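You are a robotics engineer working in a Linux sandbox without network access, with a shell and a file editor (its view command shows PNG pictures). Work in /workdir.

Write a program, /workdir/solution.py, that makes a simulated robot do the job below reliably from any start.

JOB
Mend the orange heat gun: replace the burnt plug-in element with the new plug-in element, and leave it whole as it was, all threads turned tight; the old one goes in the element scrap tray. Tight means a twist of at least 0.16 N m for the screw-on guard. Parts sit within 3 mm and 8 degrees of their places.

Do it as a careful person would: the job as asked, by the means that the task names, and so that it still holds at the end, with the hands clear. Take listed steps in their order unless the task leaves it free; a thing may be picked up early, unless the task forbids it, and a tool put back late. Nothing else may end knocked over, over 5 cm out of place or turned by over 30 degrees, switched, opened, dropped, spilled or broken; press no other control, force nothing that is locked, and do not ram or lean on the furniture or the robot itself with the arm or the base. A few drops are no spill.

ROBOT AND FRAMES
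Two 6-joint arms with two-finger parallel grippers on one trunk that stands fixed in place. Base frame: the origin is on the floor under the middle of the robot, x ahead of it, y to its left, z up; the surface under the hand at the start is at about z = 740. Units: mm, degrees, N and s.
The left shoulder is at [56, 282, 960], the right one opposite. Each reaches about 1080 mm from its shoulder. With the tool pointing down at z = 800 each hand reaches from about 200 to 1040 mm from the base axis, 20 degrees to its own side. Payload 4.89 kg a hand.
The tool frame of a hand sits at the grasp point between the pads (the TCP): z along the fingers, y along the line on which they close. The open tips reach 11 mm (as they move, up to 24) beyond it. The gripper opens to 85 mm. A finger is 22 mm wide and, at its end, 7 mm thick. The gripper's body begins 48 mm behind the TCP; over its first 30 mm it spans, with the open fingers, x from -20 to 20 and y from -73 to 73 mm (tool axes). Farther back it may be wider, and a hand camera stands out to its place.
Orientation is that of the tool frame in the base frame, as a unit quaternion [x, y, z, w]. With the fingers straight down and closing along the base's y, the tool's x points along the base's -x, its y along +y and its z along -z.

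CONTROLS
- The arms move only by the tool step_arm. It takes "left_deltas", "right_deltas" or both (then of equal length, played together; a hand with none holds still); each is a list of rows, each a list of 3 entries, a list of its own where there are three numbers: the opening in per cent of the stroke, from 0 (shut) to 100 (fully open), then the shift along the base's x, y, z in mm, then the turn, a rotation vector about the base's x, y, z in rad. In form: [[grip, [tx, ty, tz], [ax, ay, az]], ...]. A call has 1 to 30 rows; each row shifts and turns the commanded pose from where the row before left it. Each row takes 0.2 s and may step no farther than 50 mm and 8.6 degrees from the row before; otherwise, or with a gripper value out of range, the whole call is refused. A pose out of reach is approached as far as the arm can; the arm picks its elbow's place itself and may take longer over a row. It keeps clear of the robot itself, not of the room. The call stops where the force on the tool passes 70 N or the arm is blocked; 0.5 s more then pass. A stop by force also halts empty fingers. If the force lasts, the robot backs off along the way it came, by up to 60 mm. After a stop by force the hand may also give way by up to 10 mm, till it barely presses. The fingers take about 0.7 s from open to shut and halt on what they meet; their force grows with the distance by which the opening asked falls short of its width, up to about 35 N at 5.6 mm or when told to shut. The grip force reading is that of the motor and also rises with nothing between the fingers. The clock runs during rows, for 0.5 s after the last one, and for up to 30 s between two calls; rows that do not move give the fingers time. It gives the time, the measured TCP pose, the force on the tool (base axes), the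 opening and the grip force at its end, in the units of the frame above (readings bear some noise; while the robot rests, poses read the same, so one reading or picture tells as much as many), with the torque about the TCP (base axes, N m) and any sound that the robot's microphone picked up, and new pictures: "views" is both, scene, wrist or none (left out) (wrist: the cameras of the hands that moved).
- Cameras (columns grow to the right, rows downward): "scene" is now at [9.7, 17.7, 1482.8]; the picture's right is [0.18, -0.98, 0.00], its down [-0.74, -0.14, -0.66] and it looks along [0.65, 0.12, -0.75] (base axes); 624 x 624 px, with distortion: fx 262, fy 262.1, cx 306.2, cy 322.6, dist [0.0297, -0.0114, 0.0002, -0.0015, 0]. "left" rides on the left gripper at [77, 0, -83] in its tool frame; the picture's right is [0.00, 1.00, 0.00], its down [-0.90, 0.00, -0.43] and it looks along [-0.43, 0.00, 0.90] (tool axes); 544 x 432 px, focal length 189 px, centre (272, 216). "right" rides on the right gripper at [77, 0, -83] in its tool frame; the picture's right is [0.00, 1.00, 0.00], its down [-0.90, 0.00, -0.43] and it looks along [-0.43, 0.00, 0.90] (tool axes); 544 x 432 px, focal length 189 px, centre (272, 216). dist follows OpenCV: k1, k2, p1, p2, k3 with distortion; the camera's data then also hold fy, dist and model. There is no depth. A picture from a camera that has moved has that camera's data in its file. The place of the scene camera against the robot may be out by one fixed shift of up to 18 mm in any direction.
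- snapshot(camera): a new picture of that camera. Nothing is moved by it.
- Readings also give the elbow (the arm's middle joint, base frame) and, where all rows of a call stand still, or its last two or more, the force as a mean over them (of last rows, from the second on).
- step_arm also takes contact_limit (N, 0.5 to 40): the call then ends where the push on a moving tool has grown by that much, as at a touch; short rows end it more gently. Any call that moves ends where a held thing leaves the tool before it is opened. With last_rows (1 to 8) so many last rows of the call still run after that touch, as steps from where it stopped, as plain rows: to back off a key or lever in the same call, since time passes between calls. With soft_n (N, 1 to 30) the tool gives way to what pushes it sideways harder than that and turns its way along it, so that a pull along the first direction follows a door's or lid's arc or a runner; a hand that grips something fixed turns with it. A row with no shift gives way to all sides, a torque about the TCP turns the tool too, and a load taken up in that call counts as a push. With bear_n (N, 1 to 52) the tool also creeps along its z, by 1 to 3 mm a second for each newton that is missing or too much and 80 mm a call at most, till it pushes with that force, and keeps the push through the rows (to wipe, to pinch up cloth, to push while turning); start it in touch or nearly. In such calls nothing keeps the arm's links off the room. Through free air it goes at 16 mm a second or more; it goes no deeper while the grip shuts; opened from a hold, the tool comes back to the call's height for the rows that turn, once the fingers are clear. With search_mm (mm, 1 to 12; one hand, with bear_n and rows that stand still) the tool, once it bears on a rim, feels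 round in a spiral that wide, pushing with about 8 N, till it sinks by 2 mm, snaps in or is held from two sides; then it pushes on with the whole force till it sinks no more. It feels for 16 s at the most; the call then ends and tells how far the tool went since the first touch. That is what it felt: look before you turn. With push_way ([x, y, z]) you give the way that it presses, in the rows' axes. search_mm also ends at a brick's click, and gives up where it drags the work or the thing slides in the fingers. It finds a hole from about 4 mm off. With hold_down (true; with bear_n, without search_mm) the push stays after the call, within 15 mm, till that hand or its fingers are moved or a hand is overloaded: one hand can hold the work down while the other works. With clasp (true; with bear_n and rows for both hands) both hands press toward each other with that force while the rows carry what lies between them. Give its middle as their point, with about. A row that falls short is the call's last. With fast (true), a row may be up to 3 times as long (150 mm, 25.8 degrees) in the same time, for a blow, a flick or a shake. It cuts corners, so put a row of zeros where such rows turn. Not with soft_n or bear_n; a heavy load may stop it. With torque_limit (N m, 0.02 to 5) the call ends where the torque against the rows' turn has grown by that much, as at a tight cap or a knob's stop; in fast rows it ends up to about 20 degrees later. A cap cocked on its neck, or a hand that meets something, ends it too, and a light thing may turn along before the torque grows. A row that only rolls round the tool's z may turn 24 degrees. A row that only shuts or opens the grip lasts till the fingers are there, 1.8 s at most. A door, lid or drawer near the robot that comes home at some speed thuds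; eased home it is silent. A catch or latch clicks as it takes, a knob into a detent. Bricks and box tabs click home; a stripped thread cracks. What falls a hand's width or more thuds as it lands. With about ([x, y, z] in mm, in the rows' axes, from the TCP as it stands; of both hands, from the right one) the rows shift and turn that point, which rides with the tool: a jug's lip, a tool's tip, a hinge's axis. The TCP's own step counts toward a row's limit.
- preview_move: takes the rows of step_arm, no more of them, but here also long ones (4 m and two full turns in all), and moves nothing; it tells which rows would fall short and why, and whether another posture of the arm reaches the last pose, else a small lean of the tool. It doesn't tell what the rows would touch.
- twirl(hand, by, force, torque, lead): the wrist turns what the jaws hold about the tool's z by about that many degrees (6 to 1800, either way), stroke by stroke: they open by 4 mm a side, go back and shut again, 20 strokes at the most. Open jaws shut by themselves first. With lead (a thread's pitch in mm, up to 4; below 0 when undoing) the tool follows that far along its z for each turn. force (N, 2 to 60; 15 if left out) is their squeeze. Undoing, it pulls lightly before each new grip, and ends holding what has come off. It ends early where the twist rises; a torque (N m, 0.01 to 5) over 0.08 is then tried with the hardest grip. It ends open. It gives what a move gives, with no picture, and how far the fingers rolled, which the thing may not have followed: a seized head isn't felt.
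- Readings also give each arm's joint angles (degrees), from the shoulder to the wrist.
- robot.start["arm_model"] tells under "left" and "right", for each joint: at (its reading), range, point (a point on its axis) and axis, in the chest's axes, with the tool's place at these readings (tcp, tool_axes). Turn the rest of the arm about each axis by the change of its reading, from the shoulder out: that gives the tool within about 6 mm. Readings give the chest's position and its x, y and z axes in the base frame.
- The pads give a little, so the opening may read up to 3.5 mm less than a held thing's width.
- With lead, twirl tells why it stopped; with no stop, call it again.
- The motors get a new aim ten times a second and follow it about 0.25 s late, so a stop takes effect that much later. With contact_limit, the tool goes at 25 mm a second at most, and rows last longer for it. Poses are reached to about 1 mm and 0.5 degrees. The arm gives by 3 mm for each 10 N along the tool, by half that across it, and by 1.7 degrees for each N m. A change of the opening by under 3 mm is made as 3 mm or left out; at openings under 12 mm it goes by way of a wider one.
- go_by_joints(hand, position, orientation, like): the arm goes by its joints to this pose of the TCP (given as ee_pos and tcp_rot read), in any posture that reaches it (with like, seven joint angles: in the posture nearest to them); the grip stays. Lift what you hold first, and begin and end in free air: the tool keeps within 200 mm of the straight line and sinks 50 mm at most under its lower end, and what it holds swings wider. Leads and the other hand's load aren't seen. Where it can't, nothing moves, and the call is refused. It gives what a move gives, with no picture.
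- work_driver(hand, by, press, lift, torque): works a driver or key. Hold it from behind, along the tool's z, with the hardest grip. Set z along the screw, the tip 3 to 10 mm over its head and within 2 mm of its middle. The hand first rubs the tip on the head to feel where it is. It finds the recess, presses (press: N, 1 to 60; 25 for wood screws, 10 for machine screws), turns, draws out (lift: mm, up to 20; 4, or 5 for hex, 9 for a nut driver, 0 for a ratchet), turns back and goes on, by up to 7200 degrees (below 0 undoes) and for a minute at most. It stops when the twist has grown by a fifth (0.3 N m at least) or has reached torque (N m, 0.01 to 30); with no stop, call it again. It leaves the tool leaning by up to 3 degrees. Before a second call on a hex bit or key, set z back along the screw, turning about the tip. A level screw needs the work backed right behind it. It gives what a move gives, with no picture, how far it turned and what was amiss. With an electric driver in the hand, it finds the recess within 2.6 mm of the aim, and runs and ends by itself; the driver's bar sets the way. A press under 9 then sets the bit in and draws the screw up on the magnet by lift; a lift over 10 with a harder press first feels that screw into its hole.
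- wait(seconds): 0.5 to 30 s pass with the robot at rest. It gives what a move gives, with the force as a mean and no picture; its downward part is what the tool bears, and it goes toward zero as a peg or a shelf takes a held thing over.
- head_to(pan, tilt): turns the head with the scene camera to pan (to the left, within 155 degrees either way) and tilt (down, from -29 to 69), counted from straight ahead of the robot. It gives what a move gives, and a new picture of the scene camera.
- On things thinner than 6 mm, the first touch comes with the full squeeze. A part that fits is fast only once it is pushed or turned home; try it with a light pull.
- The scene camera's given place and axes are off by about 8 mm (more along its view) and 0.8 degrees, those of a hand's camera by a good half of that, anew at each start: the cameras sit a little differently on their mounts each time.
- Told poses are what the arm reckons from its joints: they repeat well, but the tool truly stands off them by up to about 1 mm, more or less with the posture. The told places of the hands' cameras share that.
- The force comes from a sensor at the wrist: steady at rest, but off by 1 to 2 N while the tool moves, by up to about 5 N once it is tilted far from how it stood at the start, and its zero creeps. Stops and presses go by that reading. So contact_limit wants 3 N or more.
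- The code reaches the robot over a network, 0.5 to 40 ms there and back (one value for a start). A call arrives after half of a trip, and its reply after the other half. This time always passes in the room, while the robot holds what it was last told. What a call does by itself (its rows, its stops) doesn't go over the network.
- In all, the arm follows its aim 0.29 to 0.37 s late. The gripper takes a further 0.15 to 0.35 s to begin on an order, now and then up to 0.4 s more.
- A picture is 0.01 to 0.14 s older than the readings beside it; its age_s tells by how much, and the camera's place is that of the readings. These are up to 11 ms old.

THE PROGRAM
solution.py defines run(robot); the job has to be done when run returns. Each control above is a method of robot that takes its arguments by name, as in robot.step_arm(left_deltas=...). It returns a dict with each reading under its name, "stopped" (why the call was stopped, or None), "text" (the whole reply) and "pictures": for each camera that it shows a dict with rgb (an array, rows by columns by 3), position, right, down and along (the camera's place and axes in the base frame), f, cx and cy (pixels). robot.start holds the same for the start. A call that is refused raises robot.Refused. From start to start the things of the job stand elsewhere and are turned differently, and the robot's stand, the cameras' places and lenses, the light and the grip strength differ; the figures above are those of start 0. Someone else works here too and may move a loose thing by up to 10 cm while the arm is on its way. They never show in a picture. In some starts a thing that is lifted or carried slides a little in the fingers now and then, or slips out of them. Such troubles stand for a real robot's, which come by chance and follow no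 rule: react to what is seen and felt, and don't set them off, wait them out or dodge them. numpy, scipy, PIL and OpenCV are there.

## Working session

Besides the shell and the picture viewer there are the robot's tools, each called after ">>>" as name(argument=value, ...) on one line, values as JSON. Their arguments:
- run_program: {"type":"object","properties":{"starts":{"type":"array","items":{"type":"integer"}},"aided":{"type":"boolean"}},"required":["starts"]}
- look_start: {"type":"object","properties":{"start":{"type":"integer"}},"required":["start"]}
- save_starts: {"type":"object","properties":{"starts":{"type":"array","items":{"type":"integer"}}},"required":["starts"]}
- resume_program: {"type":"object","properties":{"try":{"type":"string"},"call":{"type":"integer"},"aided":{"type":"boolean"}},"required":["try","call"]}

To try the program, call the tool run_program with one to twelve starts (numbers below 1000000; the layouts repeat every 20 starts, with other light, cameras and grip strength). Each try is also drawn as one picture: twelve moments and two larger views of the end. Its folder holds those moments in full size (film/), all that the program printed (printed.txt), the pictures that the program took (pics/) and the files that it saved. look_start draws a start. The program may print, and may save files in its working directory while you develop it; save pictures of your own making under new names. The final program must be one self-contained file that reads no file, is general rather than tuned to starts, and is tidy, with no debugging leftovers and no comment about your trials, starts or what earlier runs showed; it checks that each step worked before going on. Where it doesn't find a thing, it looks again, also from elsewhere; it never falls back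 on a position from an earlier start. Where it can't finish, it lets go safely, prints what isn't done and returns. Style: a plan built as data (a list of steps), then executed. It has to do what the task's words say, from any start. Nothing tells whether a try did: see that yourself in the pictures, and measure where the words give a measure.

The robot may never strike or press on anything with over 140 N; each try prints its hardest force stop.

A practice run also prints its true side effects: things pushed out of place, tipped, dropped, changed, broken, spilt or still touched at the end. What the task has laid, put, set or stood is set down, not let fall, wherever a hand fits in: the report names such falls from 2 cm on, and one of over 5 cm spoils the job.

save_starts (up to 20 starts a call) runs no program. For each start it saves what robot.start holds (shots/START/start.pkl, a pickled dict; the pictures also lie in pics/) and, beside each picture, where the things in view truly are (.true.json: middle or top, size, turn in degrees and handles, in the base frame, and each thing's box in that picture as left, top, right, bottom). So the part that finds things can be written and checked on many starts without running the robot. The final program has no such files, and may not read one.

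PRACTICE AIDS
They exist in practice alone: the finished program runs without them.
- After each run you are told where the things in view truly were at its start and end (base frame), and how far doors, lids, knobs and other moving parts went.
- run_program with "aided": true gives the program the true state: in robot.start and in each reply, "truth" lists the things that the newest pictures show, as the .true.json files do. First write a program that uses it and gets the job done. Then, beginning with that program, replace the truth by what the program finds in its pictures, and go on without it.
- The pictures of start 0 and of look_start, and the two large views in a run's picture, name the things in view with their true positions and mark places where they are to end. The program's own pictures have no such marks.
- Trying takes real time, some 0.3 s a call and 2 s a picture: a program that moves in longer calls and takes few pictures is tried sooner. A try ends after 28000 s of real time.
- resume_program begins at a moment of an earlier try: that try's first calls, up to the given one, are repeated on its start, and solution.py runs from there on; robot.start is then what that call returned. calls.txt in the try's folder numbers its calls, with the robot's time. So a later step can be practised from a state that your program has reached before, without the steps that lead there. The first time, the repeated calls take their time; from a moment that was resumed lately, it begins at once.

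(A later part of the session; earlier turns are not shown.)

```bash
cd /workdir; d=$(ls -d runs/* | tail -1); echo $d; cat $d/log.txt
```

```text
runs/011_start0
[409] grip p=[600.3 120.4 938.9] rv=[-0.1 -0.3 -29.4] f=[1.1 0.1 -0.1] w=51.4
[410] tw p=[600.2 120.4 938.9] rv=[-0.1 -0.3 -29.5] f=[0.1 -0.1 0.2] w=51.4
    tz [0.05 0.1  0.2 ]
[412] tw p=[600.1 120.5 938.9] rv=[-0.1 -0.3 -30.1] f=[0.5 -0.2 -0.1] w=51.4
    tz [0.06 0.1  0.28]
[413] tw p=[600.1 120.5 938.9] rv=[-0.1 -0.2 -30.6] f=[0.2 -0.6 0.1] w=51.4
    tz [0.06 0.08 0.29]
[414] tw p=[600.0 120.4 938.9] rv=[-0.1 -0.2 -31.1] f=[0.4 -0.3 0.0] w=51.4
    tz [0.05 0.07 0.25]
[415] tw p=[599.9 120.5 938.9] rv=[-0.1 -0.2 -31.4] f=[0.5 -0.8 0.1] w=51.4
    tz [0.12 0.1  0.41]
[417] tw p=[599.7 120.5 939.0] rv=[-0.2 -0.2 -31.7] f=[0.0 -0.7 -0.1] w=51.4
    tz [0.03 0.14 0.73]
[418] grip p=[600.8 120.6 938.8] rv=[-0.2 -0.2 -32.9] f=[1.1 -0.3 -0.1] w=76.6
[420] go p=[599.6 120.3 1048.3] rv=[-0.1 -0.3 -32.9] f=[0.4 0.1 0.0] w=76.6
      T new plug-in  601 120 917 yaw -98.0 tilt 0 872.0 962.0
      T screw-on gua 601 120 900 yaw -80.0 tilt 0 872.0 927.0
[423] go p=[451.3 59.6 1040.9] rv=[0.0 0.1 90.0] f=[0.6 -0.2 0.5] w=59.8
[426] go p=[451.6 60.8 763.9] rv=[0.0 0.1 90.0] f=[0.4 -0.5 0.2] w=59.8
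[427] grip p=[451.6 60.8 763.9] rv=[0.0 0.1 90.0] f=[0.3 -0.6 0.3] w=40.9
[429] go p=[450.6 59.6 1040.4] rv=[0.0 -0.1 90.0] f=[0.9 -0.5 -0.7] w=40.9
[431] go p=[601.0 120.2 1039.4] rv=[0.0 -0.1 90.0] f=[0.7 -0.5 -0.5] w=40.9
[432] go p=[600.4 119.8 1011.9] rv=[0.0 -0.1 90.0] f=[0.7 -0.6 -0.1] w=40.9
      T flanged outl 600 120 931 yaw -85.0 tilt 0 882.0 980.0
      T wide nozzle 600 119 1017 yaw -97.0 tilt 0 988.0 1047.0
[434] go p=[600.6 120.4 995.4] rv=[0.0 -0.1 90.0] f=[0.3 0.9 -5.6] w=40.2
      stopped in row 1 (right hand): TOUCH
      T wide nozzle 600 119 1001 yaw -97.0 tilt 1 971.0 1030.0
[435] go p=[600.8 120.0 995.8] rv=[0.1 -0.3 90.0] f=[0.2 0.4 -0.7] w=40.2
      T wide nozzle 601 119 1001 yaw -97.0 tilt 1 972.0 1031.0
[436] go p=[600.6 120.3 995.7] rv=[0.0 -0.1 90.0] f=[0.1 0.6 2.7] w=40.2
      T wide nozzle 600 119 1001 yaw -97.0 tilt 1 972.0 1031.0
[438] go p=[600.4 120.3 993.7] rv=[0.1 -0.3 90.0] f=[0.5 2.0 4.8] w=40.2
      T wide nozzle 600 119 999 yaw -97.0 tilt 1 970.0 1029.0
[439] go p=[600.4 120.0 991.9] rv=[0.1 -0.3 90.0] f=[-0.3 2.0 6.5] w=40.2
      T wide nozzle 600 119 997 yaw -97.0 tilt 1 968.0 1027.0
[440] go p=[600.2 120.4 991.1] rv=[0.0 -0.3 90.0] f=[0.5 1.9 7.9] w=40.2
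      T wide nozzle 600 119 997 yaw -97.0 tilt 1 967.0 1026.0
[442] go p=[600.3 120.3 990.8] rv=[0.1 -0.4 90.0] f=[-0.8 2.4 10.9] w=40.2
      T wide nozzle 600 119 996 yaw -97.0 tilt 1 967.0 1026.0
[443] go p=[600.2 120.4 989.5] rv=[0.0 -0.5 90.0] f=[0.2 1.7 12.0] w=40.2
      T wide nozzle 600 119 995 yaw -98.0 tilt 1 965.0 1025.0
[444] go p=[600.5 120.3 989.0] rv=[0.0 -0.5 90.0] f=[-1.0 1.1 13.3] w=40.2
      T wide nozzle 600 119 995 yaw -98.0 tilt 1 965.0 1024.0
[445] go p=[600.4 120.4 986.3] rv=[0.0 -0.5 90.0] f=[0.0 1.9 10.7] w=40.2
      heard: snap
      T wide nozzle 600 119 992 yaw -98.0 tilt 1 962.0 1022.0
snap
[448] grip p=[600.4 120.4 986.0] rv=[0.0 -0.5 90.0] f=[0.4 -0.1 -0.4] w=68.2
[449] go p=[600.4 119.8 1079.9] rv=[-0.1 -0.1 90.0] f=[0.3 -0.1 -0.7] w=68.2
      T flanged outl 600 120 931 yaw -86.0 tilt 0 882.0 980.0
      T mica sleeve 600 120 903 yaw -83.0 tilt 0 885.0 920.0
      T new plug-in  600 120 917 yaw -98.0 tilt 0 872.0 962.0
      T screw-on gua 600 120 900 yaw -80.0 tilt 0 872.0 927.0
      T wide nozzle 600 119 992 yaw -98.0 tilt 1 962.0 1021.0
      T burnt plug-i 518 -163 789 yaw -81.0 tilt 0 744.0 834.0
      T stripped gun 600 185 815 yaw -90.0 tilt 0 748.0 882.0
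      T hot end leaf 788 509 873 yaw -83.0 tilt 0 740.0 1005.0
      T element scra 518 -163 757 yaw -95.0 tilt 0 740.0 775.0
[451] grip p=[600.1 190.3 812.7] rv=[-24.0 -23.8 -87.5] f=[-0.1 0.0 0.9] w=72.8
[452] go p=[600.0 241.4 898.9] rv=[-24.0 -23.9 -87.5] f=[-0.2 -0.2 0.3] w=72.8
      T flanged outl 600 120 931 yaw -86.0 tilt 0 882.0 980.0
      T mica sleeve 600 120 903 yaw -83.0 tilt 0 885.0 920.0
      T new plug-in  600 120 917 yaw -98.0 tilt 0 872.0 962.0
      T screw-on gua 600 120 899 yaw -80.0 tilt 0 872.0 927.0
      T wide nozzle 600 119 992 yaw -98.0 tilt 1 962.0 1021.0
      T burnt plug-i 518 -163 789 yaw -81.0 tilt 0 744.0 834.0
      T stripped gun 600 185 815 yaw -90.0 tilt 0 748.0 882.0
      T hot end leaf 788 509 873 yaw -83.0 tilt 0 740.0 1005.0
      T element scra 518 -163 757 yaw -95.0 tilt 0 740.0 775.0
```

```bash
cd /workdir; df -h . | tail -1; cat > dev/a1.py <<'EOF'
import numpy as np, cv2, pickle, builtins
from scipy.spatial.transform import Rotation as Rot
_LOG = open('log.txt', 'a')
def print(*a, **k): builtins.print(*a, **k, file=_LOG, flush=True)
DOWN = np.array([[-1., 0, 0], [0, 1, 0], [0, 0, -1]])
def rz(d): return Rot.from_euler('z', d, degrees=True).as_matrix()
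def rx(d): return Rot.from_euler('x', d, degrees=True).as_matrix()
def Y(d): return rz(d) @ DOWN
class Lost(Exception): pass
TRUTH = {}
def note(r):
    for o in r.get('truth') or []:
        if 'centre' in o: TRUTH[o['name']] = o
        elif 'top' in o: TRUTH['traytop'] = dict(o, centre=o['top'])
def T(n): return [o for k, o in TRUTH.items() if n in k][0]
def XY(n): return np.array(T(n)['centre'][:2])
def show(*ns):
    for n in ns:
        try: o = T(n)
        except IndexError: continue
        print('      T', n, *[int(v) for v in o['centre']], 'yaw', o['yaw'], 'tilt', o.get('tilt'), *o.get('foot_top_z', []))
class Arm:
    N = 0
    def __init__(s, robot, hand):
        s.robot, s.hand = robot, hand
        s.take(robot.start); s.sync(); s.grip = 100.
    def take(s, r):
        h = s.hand; s.r = r; note(r)
        s.p = np.array(r[h + '_ee_pos'], float); s.R = Rot.from_quat(r[h + '_tcp_rot']).as_matrix()
        s.f = np.array(r[h + '_wrist_force'], float); s.t = r[h + '_torque']; s.width = r[h + '_width']
        return r
    def sync(s): s.cp, s.cR = s.p.copy(), s.R.copy()
    def log(s, tag):
        r = s.r; e = Rot.from_matrix(s.R @ DOWN.T).as_rotvec(degrees=True)
        extra = [l for l in r['text'].split('\n') if not l.startswith(('clock', 'left_', 'right_', 'chest', 'head ', 'right joints', 'left joints'))]
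        x = ' | '.join(extra).replace("the force on the tool changed by as much as was asked; the commanded pose now lies on the row's line, as far along as the tool got", 'TOUCH')
        print(f"[{r['clock']:.0f}] {s.hand[0]} {tag} p={s.p.round(1).tolist()} rv={e.round(1).tolist()} f={s.f.tolist()} w={s.width} gf={r[s.hand + '_grip_force']}".replace(', ', ' '), '## ' + x[:400] if x else '')
    def rows(s, rows, tag, **k):
        r = s.take(s.robot.step_arm(**{s.hand + '_deltas': rows}, **k)); s.log(tag)
        if r['stopped'] and 'as was asked' not in r['stopped']: s.sync(); raise Lost(r['stopped'])
        return r
    def go(s, p, R=None, step=40., hold=0, tag='go', grip=None, **k):
        p = np.array(p, float); R = s.cR if R is None else R
        if grip is not None: s.grip = grip
        d = p - s.cp; w = Rot.from_matrix(R @ s.cR.T).as_rotvec()
        n = max(1, int(np.ceil(max(np.linalg.norm(d) / step, np.degrees(np.linalg.norm(w)) / 8.))))
        rows = [[s.grip, (d / n).tolist(), (w / n).tolist()]] * n + [[s.grip, [0, 0, 0], [0, 0, 0]]] * hold
        while rows:
            r = s.rows(rows[:30], tag, **k); rows = rows[30:]
            if r['stopped']: s.sync(); return True
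        s.cp, s.cR = p, R
        if 'bear_n' in k: s.sync()
    def z(s, z, **k): return s.go([*s.cp[:2], z], **k)
    def setgrip(s, g):
        s.grip = g; s.rows([[g, [0, 0, 0], [0, 0, 0]]] * 2, 'grip')
    def snap(s, name, *ns, cam=None):
        r = s.robot.snapshot(camera=cam or s.hand); note(r)
        pic = dict(r['pictures'][cam or s.hand]); Arm.N += 1
        name = 's%02d_%s' % (Arm.N, name)
        cv2.imwrite(name + '.png', pic.pop('rgb')[:, :, ::-1])
        pickle.dump(dict(pic=pic, p=s.p, R=s.R, width=s.width, truth=r.get('truth')), open(name + '.pkl', 'wb'))
        print('   snap', name); show(*ns)

def spots(g, tray, el):
    out = []
    c = [g + (dx, dy) for dx in range(-230, -100, 10) for dy in range(-330, 41, 10)]
    for i in range(3):
        ok = [p for p in c if np.linalg.norm(p - tray) > 165 and p[0] > 370 and all(np.linalg.norm(p - q) > 105 for q in out)]
        out.append(min(ok, key=lambda p: np.linalg.norm(p - g)))
    return out

def job(robot, L, A):
    note(robot.start)
    g = XY('guard'); R = Y(90)
    L.go([g[0] - 80, g[1] + 300, 1150], Y(-90), grip=85)
    A.go([*(g + (-40, -130)), 1130], Y(0), hold=1); A.snap('survey')
    for yaw, z, off in ((-90, 1070, 0), (0, 1070, 0), (0, 1060, 55), (180, 1070, 0), (180, 1160, 0), (90, 1070, 0)):
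        if yaw == 180 and z == 1070: A.go([*g, 1080], Y(90))
        A.go(np.array([*g, z]) - off * Y(yaw)[:, 0], Y(yaw), hold=1); A.snap('cal')
    RL = rx(-30) @ Y(-90); H = np.array([g[0], g[1] + 70, 815.])
    L.go(H - 150 * RL[:, 2], RL); L.go(H - 50 * RL[:, 2], RL); L.go(H, RL, contact_limit=8); L.setgrip(0)
    park = dict(zip(('tube', 'guard', 'nozzle'), spots(g, XY('traytop'), XY('new'))))
    def pull(n):
        L.take(A.r); L.sync(); L.go(L.cp - [0, 0, 4]); A.take(L.r)
        z0 = A.cp[2]
        for i in range(1, 7):
            A.z(z0 + 3.5 * i, hold=1, tag='pull')
            if A.p[2] > z0 + 10 and A.f[2] > -4: break
        L.go(L.cp + [0, 0, 3])
    def put(n, xy, z, up):
        A.z(up); A.snap(n + '_held', n)
        A.go([*xy, up]); A.snap(n + '_carried', n)
        if n == 'burnt': A.go([*XY('traytop'), up])
        A.z(z + 25, hold=1); A.z(z - 10, contact_limit=4); A.setgrip(A.width / .85 + 25)
        A.z(max(T(n)['size'][2] + 785, z + 30), grip=100, hold=1); A.snap(n + '_parked', n); A.z(1040)
    def fetch(n, z, up):
        top = T(n)['size'][2] + 740
        for i in range(2):
            A.go([*XY(n), 1040], R, grip=100); A.z(top + 110, hold=1); A.snap(n + '_far', n)
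            if np.linalg.norm(XY(n) - A.cp[:2]) < 5: break
        A.go([*XY(n), top + 45], hold=1); A.snap(n + '_near', n)
        A.go([*XY(n), top + 45], grip=min(100, T(n)['size'][1] / .85 + 30)); A.z(z, hold=1); A.setgrip(0); A.snap(n + '_gripped', n)
        A.z(up); A.snap(n + '_held', n)
        A.go([*g, up], hold=1); A.snap(n + '_over', n)
    def press():
        z0 = A.cp[2]
        for i in range(1, 14):
            A.z(z0 - 2.5 * i, hold=1, tag='press')
            if 'heard' in A.r or A.f[2] > 45: break
        A.z(A.p[2])
    A.go([*g, 1065], R, hold=1); A.snap('nozzle_on', 'nozzle', 'body')
    A.z(986, hold=1); A.setgrip(0); A.snap('nozzle_gripped'); pull('nozzle'); put('nozzle', park['nozzle'], 764, 1040)
    A.go([*g, 1025], R, hold=1); A.snap('tube_on', 'tube')
    A.z(960); A.z(936, contact_limit=5); A.setgrip(0); A.snap('guard_gripped')
    for i in range(3):
        A.take(robot.twirl(hand='right', by=-1400, force=30, lead=-2)); A.log('twirl'); A.sync()
        if A.r['stopped']: break
    A.z(975); A.go([*g, 1060], R); put('guard', park['guard'], 807, 1060)
    A.go([*g, 1025], R, hold=1); A.snap('sleeve_on', 'tube')
    A.z(965, grip=70, hold=1); A.setgrip(0); A.snap('tube_gripped'); put('tube', park['tube'], 823, 1070)
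    A.go([*g, 1010], R, hold=1); A.snap('burnt_on', 'burnt')
    A.z(955, grip=65, hold=1); A.setgrip(0); A.snap('burnt_gripped'); pull('burnt'); put('burnt', XY('traytop'), 827, 1010)
    A.go([*g, 1000], R); A.z(935, hold=1); A.snap('socket', 'body'); g = (g + XY('body') - (0, 65)) / 2; A.z(1000)
    fetch('new', 826, 990); A.z(972); A.z(950, contact_limit=4); press(); A.snap('new_in', 'new'); A.setgrip(65)
    A.z(1010, grip=100, hold=1); A.snap('new_on', 'new')
    fetch('tube', 823, 1065); A.z(955, contact_limit=4); A.snap('tube_in', 'tube', 'sleeve'); A.setgrip(70)
    A.z(1025, grip=100, hold=1); A.snap('sleeve_on', 'tube')
    fetch('guard', 804, 1060); A.z(930, contact_limit=4); A.snap('guard_in', 'guard')
    for i in range(3):
        A.take(robot.twirl(hand='right', by=1400, force=20, lead=2, torque=0.28)); A.log('twirl'); A.sync()
        if A.r['stopped']: break
    A.setgrip(90); A.z(1025, grip=100); A.go([*g, 1025], Y(45)); A.go([*g, 1025], R, hold=1); A.snap('tube_on', 'guard')
    fetch('nozzle', 764, 1030); A.z(980, contact_limit=5); press(); A.snap('nozzle_in', 'nozzle'); A.setgrip(80)
    A.z(1065, grip=100, hold=1); A.snap('nozzle_on', 'nozzle', 'guard', 'tube', 'new', 'burnt')
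    L.setgrip(85); L.go(L.cp - 150 * L.cR[:, 2]); A.z(1150)

def run(robot):
    L, A = Arm(robot, 'left'), Arm(robot, 'right')
    try: job(robot, L, A)
    except Lost as e:
        builtins.print('LOST', e)
        A.snap('lost'); A.take(robot.wait(seconds=3)); A.log('wait'); A.snap('lost'); A.snap('lost_scene', 'nozzle', 'guard', 'tube', 'sleeve', 'burnt', 'new', cam='scene')
EOF
cp dev/a1.py solution.py
```

```text
/dev/vda        252G  1.6G   80G   2% /
```

>>> run_program(starts=[1,2,3,4], aided=true)

```text
start 1: the program ran to its end; ended at 410 s after 194 calls; force stops 0; side effects: none; picture: runs/012_start1/film.png
truly, at the start (base frame, mm): flanged outlet tube middle [600.0, 120.0, 931.0], turned -90.0 degrees; new plug-in element middle [680.0, -50.0, 788.0], turned -90.0 degrees; screw-on guard middle [600.0, 120.0, 899.0], turned -90.0 degrees; wide nozzle middle [600.0, 120.0, 991.0], turned -90.0 degrees; element scrap tray top [462.0, 47.0, 744.0], turned 106.0 degrees
truly, at the end (base frame, mm): flanged outlet tube middle [599.0, 120.0, 931.0], turned -90.0 degrees; new plug-in element middle [599.0, 120.0, 917.0], turned -90.0 degrees; screw-on guard middle [599.0, 120.0, 900.0], turned -84.0 degrees; wide nozzle middle [599.0, 120.0, 991.0], turned -98.0 degrees; burnt plug-in element middle [462.0, 47.0, 789.0], turned -90.0 degrees; element scrap tray top [462.0, 47.0, 744.0], turned 106.0 degrees; stripped gun body middle [599.0, 185.0, 815.0], turned -90.0 degrees; hot end leaflet middle [807.0, 401.0, 873.0], turned -96.0 degrees; element scrap tray middle [462.0, 47.0, 757.0], turned 106.0 degrees; guide pillar middle [605.0, 645.0, 777.0], turned -90.0 degrees

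start 2: the program ran to its end; ended at 408 s after 196 calls; force stops 0; side effects: none; picture: runs/012_start2/film.png
truly, at the start (base frame, mm): flanged outlet tube middle [600.0, 120.0, 931.0], turned -90.0 degrees; new plug-in element middle [680.0, -50.0, 788.0], turned -90.0 degrees; screw-on guard middle [600.0, 120.0, 899.0], turned -90.0 degrees; wide nozzle middle [600.0, 120.0, 991.0], turned -90.0 degrees; element scrap tray top [515.0, -209.0, 744.0], turned -98.0 degrees; element scrap tray middle [515.0, -209.0, 757.0], turned -98.0 degrees
truly, at the end (base frame, mm): flanged outlet tube middle [599.0, 121.0, 931.0], turned -86.0 degrees; new plug-in element middle [599.0, 120.0, 917.0], turned -90.0 degrees; screw-on guard middle [599.0, 120.0, 900.0], turned -79.0 degrees; wide nozzle middle [599.0, 121.0, 991.0], turned -81.0 degrees; burnt plug-in element middle [515.0, -209.0, 789.0], turned -90.0 degrees; element scrap tray top [515.0, -209.0, 744.0], turned -98.0 degrees; stripped gun body middle [599.0, 185.0, 815.0], turned -90.0 degrees; hot end leaflet middle [791.0, 304.0, 873.0], turned -85.0 degrees; guide pillar middle [605.0, 645.0, 777.0], turned -90.0 degrees

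start 3: the program ran to its end; ended at 396 s after 193 calls; force stops 0; side effects: none; picture: runs/012_start3/film.png
truly, at the start (base frame, mm): flanged outlet tube middle [600.0, 170.0, 931.0], turned -90.0 degrees; new plug-in element middle [680.0, 0.0, 788.0], turned -90.0 degrees; screw-on guard middle [600.0, 170.0, 899.0], turned -90.0 degrees; wide nozzle middle [600.0, 170.0, 991.0], turned -90.0 degrees; element scrap tray top [514.0, -15.0, 744.0], turned -77.0 degrees
truly, at the end (base frame, mm): flanged outlet tube middle [599.0, 171.0, 931.0], turned -90.0 degrees; new plug-in element middle [600.0, 171.0, 917.0], turned -90.0 degrees; screw-on guard middle [600.0, 171.0, 900.0], turned -85.0 degrees; wide nozzle middle [599.0, 171.0, 991.0], turned -90.0 degrees; burnt plug-in element middle [515.0, -14.0, 789.0], turned -84.0 degrees; element scrap tray top [514.0, -15.0, 744.0], turned -77.0 degrees; stripped gun body middle [600.0, 236.0, 815.0], turned -90.0 degrees; hot end leaflet middle [808.0, 394.0, 873.0], turned -87.0 degrees; element scrap tray middle [514.0, -15.0, 757.0], turned -77.0 degrees; guide pillar middle [605.0, 695.0, 777.0], turned -90.0 degrees

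start 4: the program ran to its end; ended at 333 s after 198 calls; force stops 0; side effects: rg tube is still touched; picture: runs/012_start4/film.png
truly, at the start (base frame, mm): flanged outlet tube middle [600.0, 70.0, 931.0], turned -90.0 degrees; new plug-in element middle [680.0, -100.0, 788.0], turned -90.0 degrees; screw-on guard middle [600.0, 70.0, 899.0], turned -90.0 degrees; wide nozzle middle [600.0, 70.0, 991.0], turned -90.0 degrees; element scrap tray top [566.0, -277.0, 744.0], turned -120.0 degrees; element scrap tray middle [566.0, -277.0, 757.0], turned -120.0 degrees
truly, at the end (base frame, mm): flanged outlet tube middle [599.0, 69.0, 1093.0], turned 115.0 degrees; new plug-in element middle [600.0, 69.0, 917.0], turned -89.0 degrees; screw-on guard middle [600.0, 69.0, 1061.0], turned 115.0 degrees; wide nozzle middle [366.0, -92.0, 769.0], turned -97.0 degrees; burnt plug-in element middle [566.0, -277.0, 789.0], turned -90.0 degrees; element scrap tray top [566.0, -277.0, 744.0], turned -120.0 degrees; stripped gun body middle [600.0, 135.0, 815.0], turned -90.0 degrees; hot end leaflet middle [808.0, 470.0, 873.0], turned -108.0 degrees; guide pillar middle [605.0, 595.0, 777.0], turned -90.0 degrees
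```

```bash
cd /workdir; for d in $(ls -d runs/* | tail -4); do echo == $d; grep "##" $d/log.txt | cut -c1-330; done
```

```text
== runs/012_start1
[42] r go p=[599.4 119.9 1040.5] rv=[-0.1 0.4 90.2] f=[-0.2 0.1 -0.7] w=40.8 gf=33.6 ## heard: pop
[48] r go p=[419.5 -199.7 764.5] rv=[0.0 0.0 90.2] f=[-0.5 0.6 -0.1] w=40.8 gf=34.1 ## stopped in row 1 (right hand): TOUCH
[123] r twirl p=[599.1 119.7 941.4] rv=[-0.9 0.5 -169.8] f=[-0.1 0.3 -0.1] w=64.8 gf=0.0 ## fingers rolled: -641.0 | strokes: 6
[171] r twirl p=[600.2 119.5 949.9] rv=[-0.9 0.5 -169.7] f=[-0.3 0.1 -0.3] w=51.9 gf=32.7 ## fingers rolled: -540.0 | strokes: 4 | stopped: it has come off its thread and is still held
[182] r go p=[380.2 -100.7 806.3] rv=[0.4 0.1 90.0] f=[0.4 0.2 0.2] w=51.9 gf=34.0 ## stopped in row 1 (right hand): TOUCH
[199] r go p=[490.5 -119.8 822.7] rv=[-0.1 -0.1 90.0] f=[0.0 0.2 0.7] w=36.0 gf=33.6 ## stopped in row 1 (right hand): TOUCH
[211] r pull p=[599.6 120.8 958.2] rv=[-0.3 -0.1 90.0] f=[0.4 0.1 -0.2] w=29.1 gf=34.1 ## heard: pop
[220] r go p=[461.7 47.3 827.0] rv=[-0.3 -0.1 90.0] f=[-0.3 -0.2 0.1] w=29.1 gf=33.4 ## stopped in row 1 (right hand): TOUCH
[243] r go p=[599.5 120.3 956.8] rv=[0.1 0.0 90.0] f=[0.3 0.2 0.9] w=29.1 gf=33.8 ## stopped in row 1 (right hand): TOUCH
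[248] r press p=[599.3 121.0 955.7] rv=[0.3 -0.3 90.1] f=[-2.8 -0.3 21.5] w=29.1 gf=34.0 ## heard: snap
[271] r go p=[599.2 119.4 964.4] rv=[0.3 0.3 90.0] f=[0.1 0.4 0.3] w=36.0 gf=33.8 ## stopped in row 3 (right hand): TOUCH
[293] r go p=[599.6 120.3 942.1] rv=[-0.1 0.1 90.0] f=[-0.1 0.7 0.6] w=51.9 gf=33.6 ## stopped in row 4 (right hand): TOUCH
[369] r twirl p=[599.0 120.6 936.3] rv=[0.4 0.0 -41.3] f=[0.1 0.0 -0.8] w=64.8 gf=0.1 ## fingers rolled: 1055.0 | strokes: 8 | stopped: the twist at the wrist rose to the torque asked for
[394] r go p=[598.8 119.9 995.9] rv=[-0.1 0.1 90.2] f=[0.0 0.1 -6.2] w=40.8 gf=33.1 ## stopped in row 2 (right hand): TOUCH
[402] r press p=[598.5 119.8 986.2] rv=[-0.1 -0.1 90.2] f=[-1.8 -1.9 14.9] w=40.5 gf=33.1 ## heard: snap
== runs/012_start2
[42] r pull p=[599.4 119.3 1001.3] rv=[0.3 0.1 90.1] f=[0.0 0.7 -0.5] w=40.9 gf=39.5 ## heard: pop
[50] r go p=[388.8 79.5 764.6] rv=[0.3 0.1 90.1] f=[0.7 0.3 0.8] w=40.9 gf=39.7 ## stopped in row 1 (right hand): TOUCH
[124] r twirl p=[600.5 119.6 940.9] rv=[-0.3 0.5 -169.8] f=[-0.3 0.4 0.1] w=64.7 gf=0.2 ## fingers rolled: -641.0 | strokes: 6
[172] r twirl p=[599.8 119.6 948.9] rv=[-0.3 0.3 -169.9] f=[1.1 -0.5 -0.4] w=52.1 gf=40.2 ## fingers rolled: -540.0 | strokes: 4 | stopped: it has come off its thread and is still held
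[183] r go p=[490.8 9.6 808.7] rv=[-0.1 0.0 90.3] f=[0.1 -0.1 1.1] w=51.5 gf=38.0 ## stopped in row 1 (right hand): TOUCH
[199] r go p=[489.3 120.0 822.8] rv=[0.3 0.0 89.7] f=[1.2 0.0 0.8] w=36.0 gf=39.2 ## stopped in row 1 (right hand): TOUCH
[209] l go p=[599.8 190.4 815.1] rv=[-23.6 -23.6 -87.7] f=[-3.7 0.1 10.0] w=48.8 gf=39.4 ## heard: pop
[221] r go p=[515.1 -209.1 826.4] rv=[-0.1 -0.1 90.2] f=[0.5 -0.7 0.9] w=29.0 gf=39.6 ## stopped in row 1 (right hand): TOUCH
[245] r go p=[599.2 119.9 956.5] rv=[0.1 0.1 89.7] f=[0.6 -0.7 0.8] w=29.0 gf=39.8 ## stopped in row 1 (right hand): TOUCH
[250] r press p=[599.5 120.4 955.1] rv=[0.1 0.0 89.8] f=[-2.2 -0.9 21.6] w=29.0 gf=39.9 ## heard: snap
[271] r go p=[600.0 120.1 964.8] rv=[-0.3 0.3 90.2] f=[0.5 0.1 0.5] w=36.0 gf=39.2 ## stopped in row 3 (right hand): TOUCH
[292] r go p=[599.6 120.1 942.1] rv=[0.1 -0.3 90.3] f=[0.5 -0.5 0.4] w=51.5 gf=37.7 ## stopped in row 4 (right hand): TOUCH
[367] r twirl p=[599.1 120.8 939.2] rv=[0.2 0.1 -37.4] f=[0.4 -0.2 0.4] w=64.7 gf=0.1 ## fingers rolled: 1056.0 | strokes: 8 | stopped: the twist at the wrist rose to the torque asked for
[391] r go p=[599.4 118.9 996.1] rv=[-0.1 0.1 90.2] f=[0.5 0.0 -5.4] w=40.3 gf=40.0 ## stopped in row 2 (right hand): TOUCH
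[401] r press p=[599.7 118.7 985.7] rv=[-0.3 -0.3 90.2] f=[0.1 -5.5 17.2] w=40.3 gf=40.0 ## heard: snap
== runs/012_start3
[42] r go p=[599.1 168.8 1040.3] rv=[0.1 0.3 90.2] f=[0.9 0.7 -1.1] w=40.8 gf=28.6 ## heard: pop
[49] r go p=[379.2 -120.3 765.0] rv=[0.0 0.1 90.2] f=[0.0 1.1 0.7] w=40.8 gf=28.9 ## stopped in row 1 (right hand): TOUCH
[136] r twirl p=[600.7 170.3 942.3] rv=[-1.2 -0.0 -170.4] f=[0.1 0.4 -0.1] w=65.3 gf=0.1 ## fingers rolled: -821.0 | strokes: 7
[168] r twirl p=[601.2 169.8 949.5] rv=[-0.7 -0.2 -170.7] f=[-0.1 -0.4 -1.4] w=52.0 gf=28.7 ## fingers rolled: -360.0 | strokes: 3 | stopped: it has come off its thread and is still held
[178] r go p=[400.4 110.2 806.4] rv=[0.1 0.1 90.2] f=[-0.1 0.1 -0.2] w=52.0 gf=28.6 ## stopped in row 1 (right hand): TOUCH
[194] r go p=[489.5 170.2 823.0] rv=[-0.1 0.0 90.2] f=[1.4 -0.5 0.3] w=36.0 gf=28.7 ## stopped in row 1 (right hand): TOUCH
[203] l go p=[599.9 240.7 815.1] rv=[-23.5 -23.5 -87.9] f=[-1.0 1.8 10.6] w=49.0 gf=29.1 ## heard: pop
[215] r go p=[515.2 -13.9 827.1] rv=[-0.1 0.0 89.6] f=[1.2 0.0 0.4] w=28.9 gf=28.8 ## stopped in row 1 (right hand): TOUCH
[239] r go p=[599.4 170.2 955.1] rv=[0.1 0.0 90.0] f=[0.4 0.3 1.4] w=29.2 gf=28.8 ## stopped in row 1 (right hand): TOUCH
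[244] r press p=[599.8 170.2 953.9] rv=[0.1 -0.4 90.0] f=[-0.5 -2.3 21.1] w=29.2 gf=28.3 ## heard: snap
[264] r go p=[599.7 170.4 964.9] rv=[0.1 -0.4 90.4] f=[0.0 -0.7 1.2] w=36.0 gf=29.1 ## stopped in row 3 (right hand): TOUCH
[285] r go p=[599.7 170.3 942.0] rv=[-0.1 0.1 89.9] f=[0.3 -0.2 1.1] w=52.0 gf=28.9 ## stopped in row 4 (right hand): TOUCH
[357] r twirl p=[600.7 170.3 938.0] rv=[-0.5 0.9 -39.2] f=[-0.7 0.1 -0.4] w=65.3 gf=0.0 ## fingers rolled: 1047.0 | strokes: 8 | stopped: the twist at the wrist rose to the torque asked for
[381] r go p=[599.6 170.2 995.1] rv=[-0.1 0.1 90.2] f=[0.1 -1.0 -5.6] w=40.8 gf=29.3 ## stopped in row 2 (right hand): TOUCH
[388] r press p=[599.2 170.3 985.6] rv=[-0.1 -0.3 90.2] f=[-0.5 -1.0 13.4] w=40.8 gf=28.9 ## heard: snap
== runs/012_start4
[41] r pull p=[599.4 69.4 1001.4] rv=[-0.1 0.1 90.3] f=[0.0 -0.4 -0.2] w=40.9 gf=46.7 ## heard: pop
[48] r go p=[389.1 29.3 764.4] rv=[0.0 0.1 90.3] f=[0.5 0.2 1.1] w=40.9 gf=46.3 ## stopped in row 1 (right hand): TOUCH
[133] r twirl p=[599.6 69.9 941.6] rv=[0.4 0.9 180.0] f=[0.6 -0.2 -0.3] w=64.7 gf=0.1 ## fingers rolled: -811.0 | strokes: 6
[164] r twirl p=[599.9 70.6 949.3] rv=[0.2 -0.4 179.8] f=[0.3 0.2 -0.4] w=51.9 gf=47.2 ## fingers rolled: -360.0 | strokes: 3 | stopped: it has come off its thread and is still held
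[175] r go p=[489.8 -39.1 805.8] rv=[-0.1 -0.3 90.0] f=[-0.3 -0.1 1.5] w=51.9 gf=47.0 ## stopped in row 1 (right hand): TOUCH
[190] r go p=[489.6 69.5 822.8] rv=[-0.1 0.1 90.0] f=[0.6 0.1 0.7] w=36.0 gf=47.3 ## stopped in row 1 (right hand): TOUCH
[200] r pull p=[600.0 70.3 957.8] rv=[0.4 -0.1 90.0] f=[-0.3 0.0 0.1] w=29.3 gf=47.8 ## heard: pop
[212] r go p=[566.2 -277.1 826.5] rv=[0.4 -0.1 90.0] f=[0.5 -0.2 1.1] w=29.3 gf=47.6 ## stopped in row 1 (right hand): TOUCH
[234] r go p=[599.3 70.8 956.6] rv=[-0.1 0.1 90.0] f=[0.3 0.7 1.5] w=29.3 gf=47.9 ## stopped in row 1 (right hand): TOUCH
[240] r press p=[599.1 71.1 955.6] rv=[-0.1 0.1 90.0] f=[-2.7 0.3 22.3] w=29.3 gf=47.6 ## heard: snap
[259] r go p=[599.6 69.8 965.2] rv=[0.1 0.1 90.0] f=[-0.2 0.9 0.5] w=36.0 gf=47.6 ## stopped in row 3 (right hand): TOUCH
[279] r go p=[600.1 69.5 993.6] rv=[-0.3 -0.1 90.1] f=[0.3 0.0 1.4] w=51.9 gf=48.0 ## stopped in row 3 (right hand): TOUCH
[286] r twirl p=[599.3 69.5 993.3] rv=[0.0 -0.1 -67.7] f=[0.2 0.0 0.2] w=51.9 gf=47.2 ## heard: pop | fingers rolled: 158.0 | strokes: 2 | stopped: it has come off its thread and is still held
[287] r grip p=[599.4 69.5 993.4] rv=[0.0 -0.1 -67.6] f=[0.6 0.0 0.1] w=76.8 gf=0.0 ## heard: snap
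[310] r go p=[598.8 69.1 986.3] rv=[-0.1 -0.1 90.3] f=[0.3 -0.3 0.8] w=0.0 gf=34.8 ## stopped in row 2 (right hand): TOUCH
```

```bash
cd /workdir; for i in 1 2 3 4; do echo == $i; awk '/snap/{n=$2} /T nozzle/{print n, $0}' runs/012_start$i/log.txt | sed 's/  */ /g; s/T nozzle//; s/_nozzle//' | tr '\n' ';'; echo; done; grep -n -A14 "guard_near" runs/012_start4/log.txt | cut -c1-160; grep -A6 "guard_over" runs/012_start4/log.txt | cut -c1-160; grep -A1 -E "tube_in|sleeve_on" runs/012_start4/log.txt
```

```text
== 1
s08_on  599 120 991 yaw -90.0 tilt 0 962.0 1020.0;s10_held  600 120 1045 yaw -90.0 tilt 0 1016.0 1074.0;s11_carried  419 -200 1045 yaw -96.0 tilt 0 1016.0 1074.0;s12_parked  420 -200 769 yaw -97.0 tilt 0 740.0 798.0;s50_far  420 -200 769 yaw -97.0 tilt 0 740.0 798.0;s51_near  420 -200 769 yaw -97.0 tilt 0 740.0 798.0;s52_gripped  420 -200 769 yaw -97.0 tilt 0 740.0 798.0;s53_held  420 -200 1035 yaw -97.0 tilt 0 1006.0 1064.0;s54_over  598 120 1035 yaw -97.0 tilt 0 1006.0 1064.0;s55_in  599 120 992 yaw -98.0 tilt 0 963.0 1021.0;s56_on  599 120 991 yaw -98.0 tilt 0 962.0 1020.0;
== 2
s08_on  600 120 991 yaw -90.0 tilt 0 962.0 1020.0;s10_held  599 120 1045 yaw -90.0 tilt 0 1016.0 1074.0;s11_carried  388 80 1045 yaw -90.0 tilt 0 1016.0 1074.0;s12_parked  388 79 769 yaw -83.0 tilt 0 740.0 798.0;s50_far  388 79 769 yaw -83.0 tilt 0 740.0 798.0;s51_near  312 95 769 yaw -85.0 tilt 0 740.0 798.0;s52_gripped  312 97 769 yaw -82.0 tilt 1 740.0 799.0;s53_held  311 97 1035 yaw -82.0 tilt 1 1006.0 1064.0;s54_over  598 122 1035 yaw -82.0 tilt 1 1006.0 1064.0;s55_in  599 122 992 yaw -81.0 tilt 1 962.0 1021.0;s56_on  599 121 991 yaw -81.0 tilt 1 962.0 1020.0;
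== 3
s08_on  600 170 991 yaw -90.0 tilt 0 962.0 1020.0;s10_held  599 169 1044 yaw -90.0 tilt 0 1015.0 1073.0;s11_carried  379 -120 1045 yaw -90.0 tilt 0 1016.0 1074.0;s12_parked  379 -120 769 yaw -90.0 tilt 0 740.0 798.0;s50_far  379 -120 769 yaw -90.0 tilt 0 740.0 798.0;s51_near  379 -120 769 yaw -90.0 tilt 0 740.0 798.0;s52_gripped  377 -120 769 yaw -90.0 tilt 0 740.0 798.0;s53_held  377 -120 1036 yaw -90.0 tilt 0 1007.0 1065.0;s54_over  599 171 1035 yaw -90.0 tilt 0 1006.0 1064.0;s55_in  599 171 991 yaw -89.0 tilt 0 962.0 1020.0;s56_on  599 171 991 yaw -90.0 tilt 0 962.0 1020.0;
== 4
s08_on  599 70 991 yaw -90.0 tilt 0 962.0 1020.0;s10_held  600 69 1045 yaw -90.0 tilt 0 1016.0 1074.0;s11_carried  389 30 1045 yaw -90.0 tilt 0 1015.0 1074.0;s12_parked  389 29 769 yaw -90.0 tilt 0 740.0 798.0;s50_far  389 29 769 yaw -90.0 tilt 0 740.0 798.0;s51_near  369 -50 769 yaw -90.0 tilt 0 740.0 798.0;s52_gripped  366 -92 769 yaw -97.0 tilt 0 740.0 798.0;s53_held  366 -92 769 yaw -97.0 tilt 0 740.0 798.0;s54_over  366 -92 769 yaw -97.0 tilt 0 740.0 798.0;s55_in  366 -92 769 yaw -97.0 tilt 0 740.0 798.0;s56_on  366 -92 769 yaw -97.0 tilt 0 740.0 798.0;
184:   snap s44_guard_near
185-      T guard 490 -39 767 yaw -88.0 tilt 0 740.0 795.0
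186-[268] r go p=[491.0 -38.8 840.1] rv=[-0.3 -0.1 90.1] f=[0.6 -0.6 0.8] w=85.3 gf=0.0 
187-[270] r go p=[490.6 -38.9 804.2] rv=[-0.3 -0.1 90.1] f=[0.2 0.0 0.5] w=85.3 gf=0.1 
188-[272] r grip p=[490.6 -38.9 804.3] rv=[-0.1 0.0 90.1] f=[0.2 0.4 0.4] w=51.9 gf=47.1 
189-   snap s45_guard_gripped
190-      T guard 491 -39 768 yaw -88.0 tilt 0 740.0 795.0
191-[274] r go p=[490.3 -40.1 1060.7] rv=[-0.3 0.1 90.1] f=[0.3 0.2 -0.5] w=51.9 gf=47.7 
192-   snap s46_guard_held
193-      T guard 490 -40 1024 yaw -88.0 tilt 0 996.0 1052.0
194-[276] r go p=[600.1 69.6 1060.5] rv=[-0.1 0.0 90.1] f=[0.2 -0.3 -0.2] w=51.9 gf=47.3 
195-   snap s47_guard_over
196-      T guard 600 70 1024 yaw -88.0 tilt 0 996.0 1051.0
197-[279] r go p=[600.1 69.5 993.6] rv=[-0.3 -0.1 90.1] f=[0.3 0.0 1.4] w=51.9 gf=48.0 ## stopped in row 3 (right hand): TOUCH
198-   snap s48_guard_in
   snap s47_guard_over
      T guard 600 70 1024 yaw -88.0 tilt 0 996.0 1051.0
[279] r go p=[600.1 69.5 993.6] rv=[-0.3 -0.1 90.1] f=[0.3 0.0 1.4] w=51.9 gf=48.0 ## stopped in row 3 (right hand): TOUCH
   snap s48_guard_in
      T guard 600 70 957 yaw -88.0 tilt 1 929.0 985.0
[286] r twirl p=[599.3 69.5 993.3] rv=[0.0 -0.1 -67.7] f=[0.2 0.0 0.2] w=51.9 gf=47.2 ## heard: pop | fingers rolled: 158.0 | strokes: 2 | stopped: it has come 
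[287] r grip p=[599.4 69.5 993.4] rv=[0.0 -0.1 -67.6] f=[0.6 0.0 0.1] w=76.8 gf=0.0 ## heard: snap
   snap s18_sleeve_on
      T tube 600 70 931 yaw -90.0 tilt 0 882.0 980.0
--
   snap s41_tube_in
      T tube 600 70 931 yaw -90.0 tilt 0 882.0 980.0
--
   snap s42_sleeve_on
      T tube 599 70 931 yaw -90.0 tilt 0 882.0 980.0
```

```bash
cd /workdir; cat > dev/callof.py <<'EOF'
import sys,glob,os
d=sys.argv[1]
calls=[l.split() for l in open(d+'/calls.txt')]
sn=[c[0] for c in calls if c[3]=='snapshot']
names=sorted(os.path.basename(f)[:-4] for f in glob.glob(d+'/s[0-9][0-9]*.png'))
sn=sn[-len(names):]
print(' '.join(f'{n}:{c}' for n,c in zip(names,sn) if len(sys.argv)<3 or sys.argv[2] in n))
EOF
python3 dev/callof.py runs/012_start3 over
sed '/^def spots/,$d' dev/a1.py > dev/a1lib.py
cat > dev/t1.py <<'EOF'
def probe(A, g, z0, z1, offs):
    A.grip = 0
    for o in offs:
        A.go([g[0] + o[0], g[1] + o[1], z0], Y(90), hold=1)
        A.z(z1, contact_limit=4)
        print('PROBE', o, 'at', (A.p[:2] - g).round(1), 'z', A.p[2], 'f', A.f, 'rv', Rot.from_matrix(A.R @ Y(90).T).as_rotvec(degrees=True).round(1))
        A.z(z0)
OFFS = [(0, 0), (1, 0), (-1, 0), (0, 1), (0, -1), (2, 0), (-2, 0), (0, 2), (0, -2), (3, 0), (-3, 0), (0, 3), (0, -3)]
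def run(robot):
    L, A = Arm(robot, 'left'), Arm(robot, 'right')
    g = np.array([599.7, 170.4])
    probe(A, g, Z0, Z1, OFFS)
    A.snap('end', 'new', 'tube', 'guard', 'nozzle', 'body')
EOF
(cat dev/a1lib.py dev/t1.py; echo "Z0, Z1 = 968, 957") > solution.py
```

```text
s33_new_over:113 s40_tube_over:138 s47_guard_over:156 s54_nozzle_over:177
```

>>> resume_program(try="012_start3", call=113, aided=true)

```text
start 3: the program ran to its end; ended at 274 s after 40 calls; force stops 0; side effects: rg body is still touched; rg new is still touched; picture: runs/013_start3/film.png
truly, at the start (base frame, mm): flanged outlet tube middle [600.0, 170.0, 931.0], turned -90.0 degrees; new plug-in element middle [680.0, 0.0, 788.0], turned -90.0 degrees; screw-on guard middle [600.0, 170.0, 899.0], turned -90.0 degrees; wide nozzle middle [600.0, 170.0, 991.0], turned -90.0 degrees; element scrap tray top [514.0, -15.0, 744.0], turned -77.0 degrees
truly, at the end (base frame, mm): flanged outlet tube middle [489.0, 170.0, 789.0], turned -90.0 degrees; mica sleeve middle [489.0, 170.0, 760.0], turned -89.0 degrees; new plug-in element middle [599.0, 167.0, 931.0], turned -90.0 degrees; screw-on guard middle [400.0, 111.0, 767.0], turned -88.0 degrees; wide nozzle middle [379.0, -120.0, 769.0], turned -90.0 degrees; burnt plug-in element middle [515.0, -14.0, 789.0], turned -84.0 degrees; element scrap tray top [514.0, -15.0, 744.0], turned -77.0 degrees; stripped gun body middle [600.0, 236.0, 815.0], turned -90.0 degrees; hot end leaflet middle [808.0, 394.0, 873.0], turned -87.0 degrees; element scrap tray middle [514.0, -15.0, 757.0], turned -77.0 degrees
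```

```bash
cd /workdir; d=$(ls -d runs/* | tail -1); grep -E "PROBE|  T " $d/log.txt; (cat dev/a1lib.py dev/t1.py; echo "Z0, Z1 = 1050, 1025") > solution.py
```

```text
PROBE (0, 0) at [ 0.3 -0.3] z 956.5 f [0.4 0.2 0.1] rv [ 0.2 -0.   0. ]
PROBE (1, 0) at [1.  0.1] z 962.0 f [-0.2  0.3 -0.9] rv [ 0.2 -0.   0. ]
PROBE (-1, 0) at [-0.7 -0.3] z 957.3 f [ 1.6  0.  -1.1] rv [-0.3 -0.2  0. ]
PROBE (0, 1) at [0.3 0.9] z 957.0 f [ 0.   0.2 -0.9] rv [-0.4 -0.1  0. ]
PROBE (0, -1) at [ 0.4 -0.3] z 961.2 f [-0.1 -0.5 -0.5] rv [-0.4 -0.1  0. ]
PROBE (2, 0) at [ 1.1 -0.5] z 957.0 f [-0.4  0.1  0.2] rv [0.1 0.1 0. ]
PROBE (-2, 0) at [-2.4 -0.6] z 963.5 f [ 1.  -0.5  0.6] rv [ 0.2 -0.   0. ]
PROBE (0, 2) at [0.1 1.4] z 961.9 f [ 0.4  0.3 -0.9] rv [ 0.2 -0.   0. ]
PROBE (0, -2) at [ 0. -1.] z 961.0 f [ 1.   0.5 -0.1] rv [ 0.2 -0.   0. ]
PROBE (3, 0) at [2.1 0.2] z 962.4 f [ 0.  -0.7  0.5] rv [-0.4  0.1  0. ]
PROBE (-3, 0) at [-1.8 -0.8] z 963.0 f [ 0.5 -0.4 -0.4] rv [ 0.2 -0.   0. ]
PROBE (0, 3) at [-0.1  3.1] z 964.1 f [ 0.4 -0.3  1.2] rv [ 0.2 -0.   0. ]
PROBE (0, -3) at [-0.6 -3.3] z 963.8 f [ 0.3 -0.3 -1.5] rv [-0.2 -0.1  0. ]
      T new 599 167 931 yaw -90.0 tilt 0 886.0 976.0
      T tube 489 170 789 yaw -90.0 tilt 0 740.0 838.0
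      T guard 400 111 767 yaw -88.0 tilt 0 740.0 795.0
      T nozzle 379 -120 769 yaw -90.0 tilt 0 740.0 798.0
      T body 600 236 815 yaw -90.0 tilt 0 748.0 882.0
```

>>> resume_program(try="012_start3", call=138, aided=true)

```text
start 3: the program ran to its end; ended at 301 s after 40 calls; force stops 0; side effects: rg body is still touched; rg tube is still touched; picture: runs/014_start3/film.png
truly, at the start (base frame, mm): flanged outlet tube middle [600.0, 170.0, 931.0], turned -90.0 degrees; new plug-in element middle [680.0, 0.0, 788.0], turned -90.0 degrees; screw-on guard middle [600.0, 170.0, 899.0], turned -90.0 degrees; wide nozzle middle [600.0, 170.0, 991.0], turned -90.0 degrees; element scrap tray top [514.0, -15.0, 744.0], turned -77.0 degrees
truly, at the end (base frame, mm): flanged outlet tube middle [599.0, 168.0, 1015.0], turned -90.0 degrees; mica sleeve middle [599.0, 168.0, 987.0], turned -90.0 degrees; new plug-in element middle [600.0, 171.0, 917.0], turned -90.0 degrees; screw-on guard middle [400.0, 111.0, 767.0], turned -88.0 degrees; wide nozzle middle [379.0, -120.0, 769.0], turned -90.0 degrees; burnt plug-in element middle [515.0, -14.0, 789.0], turned -84.0 degrees; element scrap tray top [514.0, -15.0, 744.0], turned -77.0 degrees; stripped gun body middle [600.0, 236.0, 815.0], turned -90.0 degrees; hot end leaflet middle [808.0, 394.0, 873.0], turned -87.0 degrees; element scrap tray middle [514.0, -15.0, 757.0], turned -77.0 degrees
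```

```bash
cd /workdir; d=$(ls -d runs/* | tail -1); grep -E "PROBE|  T " $d/log.txt; (cat dev/a1lib.py dev/t1.py; echo "Z0, Z1 = 1003, 980") > solution.py
```

```text
PROBE (0, 0) at [-0.3  0.5] z 1025.6 f [ 0.6  0.  -1. ] rv [-0.4  0.1 -0.3]
PROBE (1, 0) at [0.6 0.6] z 1025.7 f [-0.2 -0.1 -1. ] rv [-0.4  0.1 -0.3]
PROBE (-1, 0) at [-0.7  0.3] z 1026.1 f [ 0.  -1.  -0.6] rv [-0.4  0.1 -0.3]
PROBE (0, 1) at [-0.1  1.5] z 1025.9 f [-0.1 -0.2 -0.7] rv [-0.4  0.1 -0.3]
PROBE (0, -1) at [-0.4 -0.6] z 1026.0 f [ 0.2  0.  -0.7] rv [-0.4  0.1 -0.3]
PROBE (2, 0) at [1.7 0.2] z 1025.6 f [ 0.5  0.  -0.1] rv [-0.4  0.2 -0.3]
PROBE (-2, 0) at [-1.8  0.4] z 1042.1 f [ 0.9 -0.2 -0.5] rv [-0.4 -0.2 -0.3]
PROBE (0, 2) at [-0.2  1.1] z 1024.5 f [ 0.  -0.7 -0.7] rv [0.  0.3 0.2]
PROBE (0, -2) at [-0.7 -2. ] z 1024.7 f [ 0.6  1.6 -0.4] rv [0.2 0.2 0.3]
PROBE (3, 0) at [ 2.3 -0.2] z 1024.3 f [-0.6 -0.7 -1.1] rv [0.  0.3 0.2]
PROBE (-3, 0) at [-2.5 -0.3] z 1042.7 f [ 1.  -0.5 -0.6] rv [0.  0.  0.2]
PROBE (0, 3) at [-0.9  2.7] z 1042.0 f [-0.4  0.3 -0.7] rv [0.  0.3 0.2]
PROBE (0, -3) at [ 0.4 -2.1] z 1025.3 f [1.2 0.9 0.3] rv [ 0.   0.2 -0.3]
      T new 600 171 917 yaw -90.0 tilt 0 872.0 962.0
      T tube 599 168 1015 yaw -90.0 tilt 0 966.0 1064.0
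      T guard 400 111 767 yaw -88.0 tilt 0 740.0 795.0
      T nozzle 379 -120 769 yaw -90.0 tilt 0 740.0 798.0
      T body 600 236 815 yaw -90.0 tilt 0 748.0 882.0
```

>>> resume_program(try="012_start3", call=156, aided=true)

```text
start 3: the program ran to its end; ended at 321 s after 40 calls; force stops 0; side effects: rg body is still touched; rg guard is still touched; picture: runs/015_start3/film.png
truly, at the start (base frame, mm): flanged outlet tube middle [600.0, 170.0, 931.0], turned -90.0 degrees; new plug-in element middle [680.0, 0.0, 788.0], turned -90.0 degrees; screw-on guard middle [600.0, 170.0, 899.0], turned -90.0 degrees; wide nozzle middle [600.0, 170.0, 991.0], turned -90.0 degrees; element scrap tray top [514.0, -15.0, 744.0], turned -77.0 degrees
truly, at the end (base frame, mm): flanged outlet tube middle [599.0, 170.0, 931.0], turned -83.0 degrees; mica sleeve middle [600.0, 170.0, 903.0], turned -84.0 degrees; new plug-in element middle [600.0, 171.0, 917.0], turned -90.0 degrees; screw-on guard middle [599.0, 171.0, 967.0], turned -84.0 degrees; wide nozzle middle [379.0, -120.0, 769.0], turned -90.0 degrees; burnt plug-in element middle [515.0, -14.0, 789.0], turned -84.0 degrees; element scrap tray top [514.0, -15.0, 744.0], turned -77.0 degrees; stripped gun body middle [600.0, 236.0, 815.0], turned -90.0 degrees; hot end leaflet middle [808.0, 394.0, 873.0], turned -87.0 degrees; element scrap tray middle [514.0, -15.0, 757.0], turned -77.0 degrees
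```

```bash
cd /workdir; d=$(ls -d runs/* | tail -1); grep -E "PROBE|  T " $d/log.txt; (cat dev/a1lib.py dev/t1.py; echo "Z0, Z1 = 1009, 997") > solution.py
```

```text
PROBE (0, 0) at [0.7 0.4] z 979.5 f [-0.2 -0.2  0.7] rv [ 0.1  0.2 -0.1]
PROBE (1, 0) at [1.4 0.8] z 979.8 f [ 0.8 -0.3  0.1] rv [ 0.1  0.2 -0.1]
PROBE (-1, 0) at [-0.4  0.3] z 980.1 f [ 0.3  0.  -0.5] rv [ 0.1  0.2 -0.1]
PROBE (0, 1) at [0.6 1.8] z 980.8 f [ 0.   0.1 -0.5] rv [ 0.1  0.2 -0.1]
PROBE (0, -1) at [ 0.5 -0.2] z 979.6 f [ 0.8 -0.7 -1.1] rv [ 0.1  0.2 -0.1]
PROBE (2, 0) at [2.1 0.6] z 980.3 f [-0.6  0.1 -0.2] rv [ 0.1  0.2 -0.1]
PROBE (-2, 0) at [-1.4  0.4] z 979.9 f [ 1.2 -0.5  0.2] rv [ 0.1  0.2 -0.1]
PROBE (0, 2) at [0.5 1.9] z 980.2 f [ 0.5 -0.6 -0.4] rv [ 0.1  0.2 -0.1]
PROBE (0, -2) at [ 0.2 -1.8] z 993.1 f [ 0.1 -0.3 -0.3] rv [ 0.1  0.2 -0.1]
PROBE (3, 0) at [ 2.9 -0.2] z 993.9 f [ 0.3  0.  -1. ] rv [ 0.1  0.2 -0.1]
PROBE (-3, 0) at [-2.4  0.5] z 1001.9 f [ 0.3  0.3 -0.5] rv [-0.3 -0.5 -0.2]
PROBE (0, 3) at [-0.2  2.3] z 991.1 f [ 0.1 -0.6 -1. ] rv [0.2 0.2 0.4]
PROBE (0, -3) at [ 0.  -2.5] z 993.7 f [ 0.7 -0.1 -0.3] rv [ 0.1  0.1 -0.2]
      T new 600 171 917 yaw -90.0 tilt 0 872.0 962.0
      T tube 599 170 931 yaw -83.0 tilt 0 882.0 980.0
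      T guard 599 171 967 yaw -84.0 tilt 7 936.0 999.0
      T nozzle 379 -120 769 yaw -90.0 tilt 0 740.0 798.0
      T body 600 236 815 yaw -90.0 tilt 0 748.0 882.0
```

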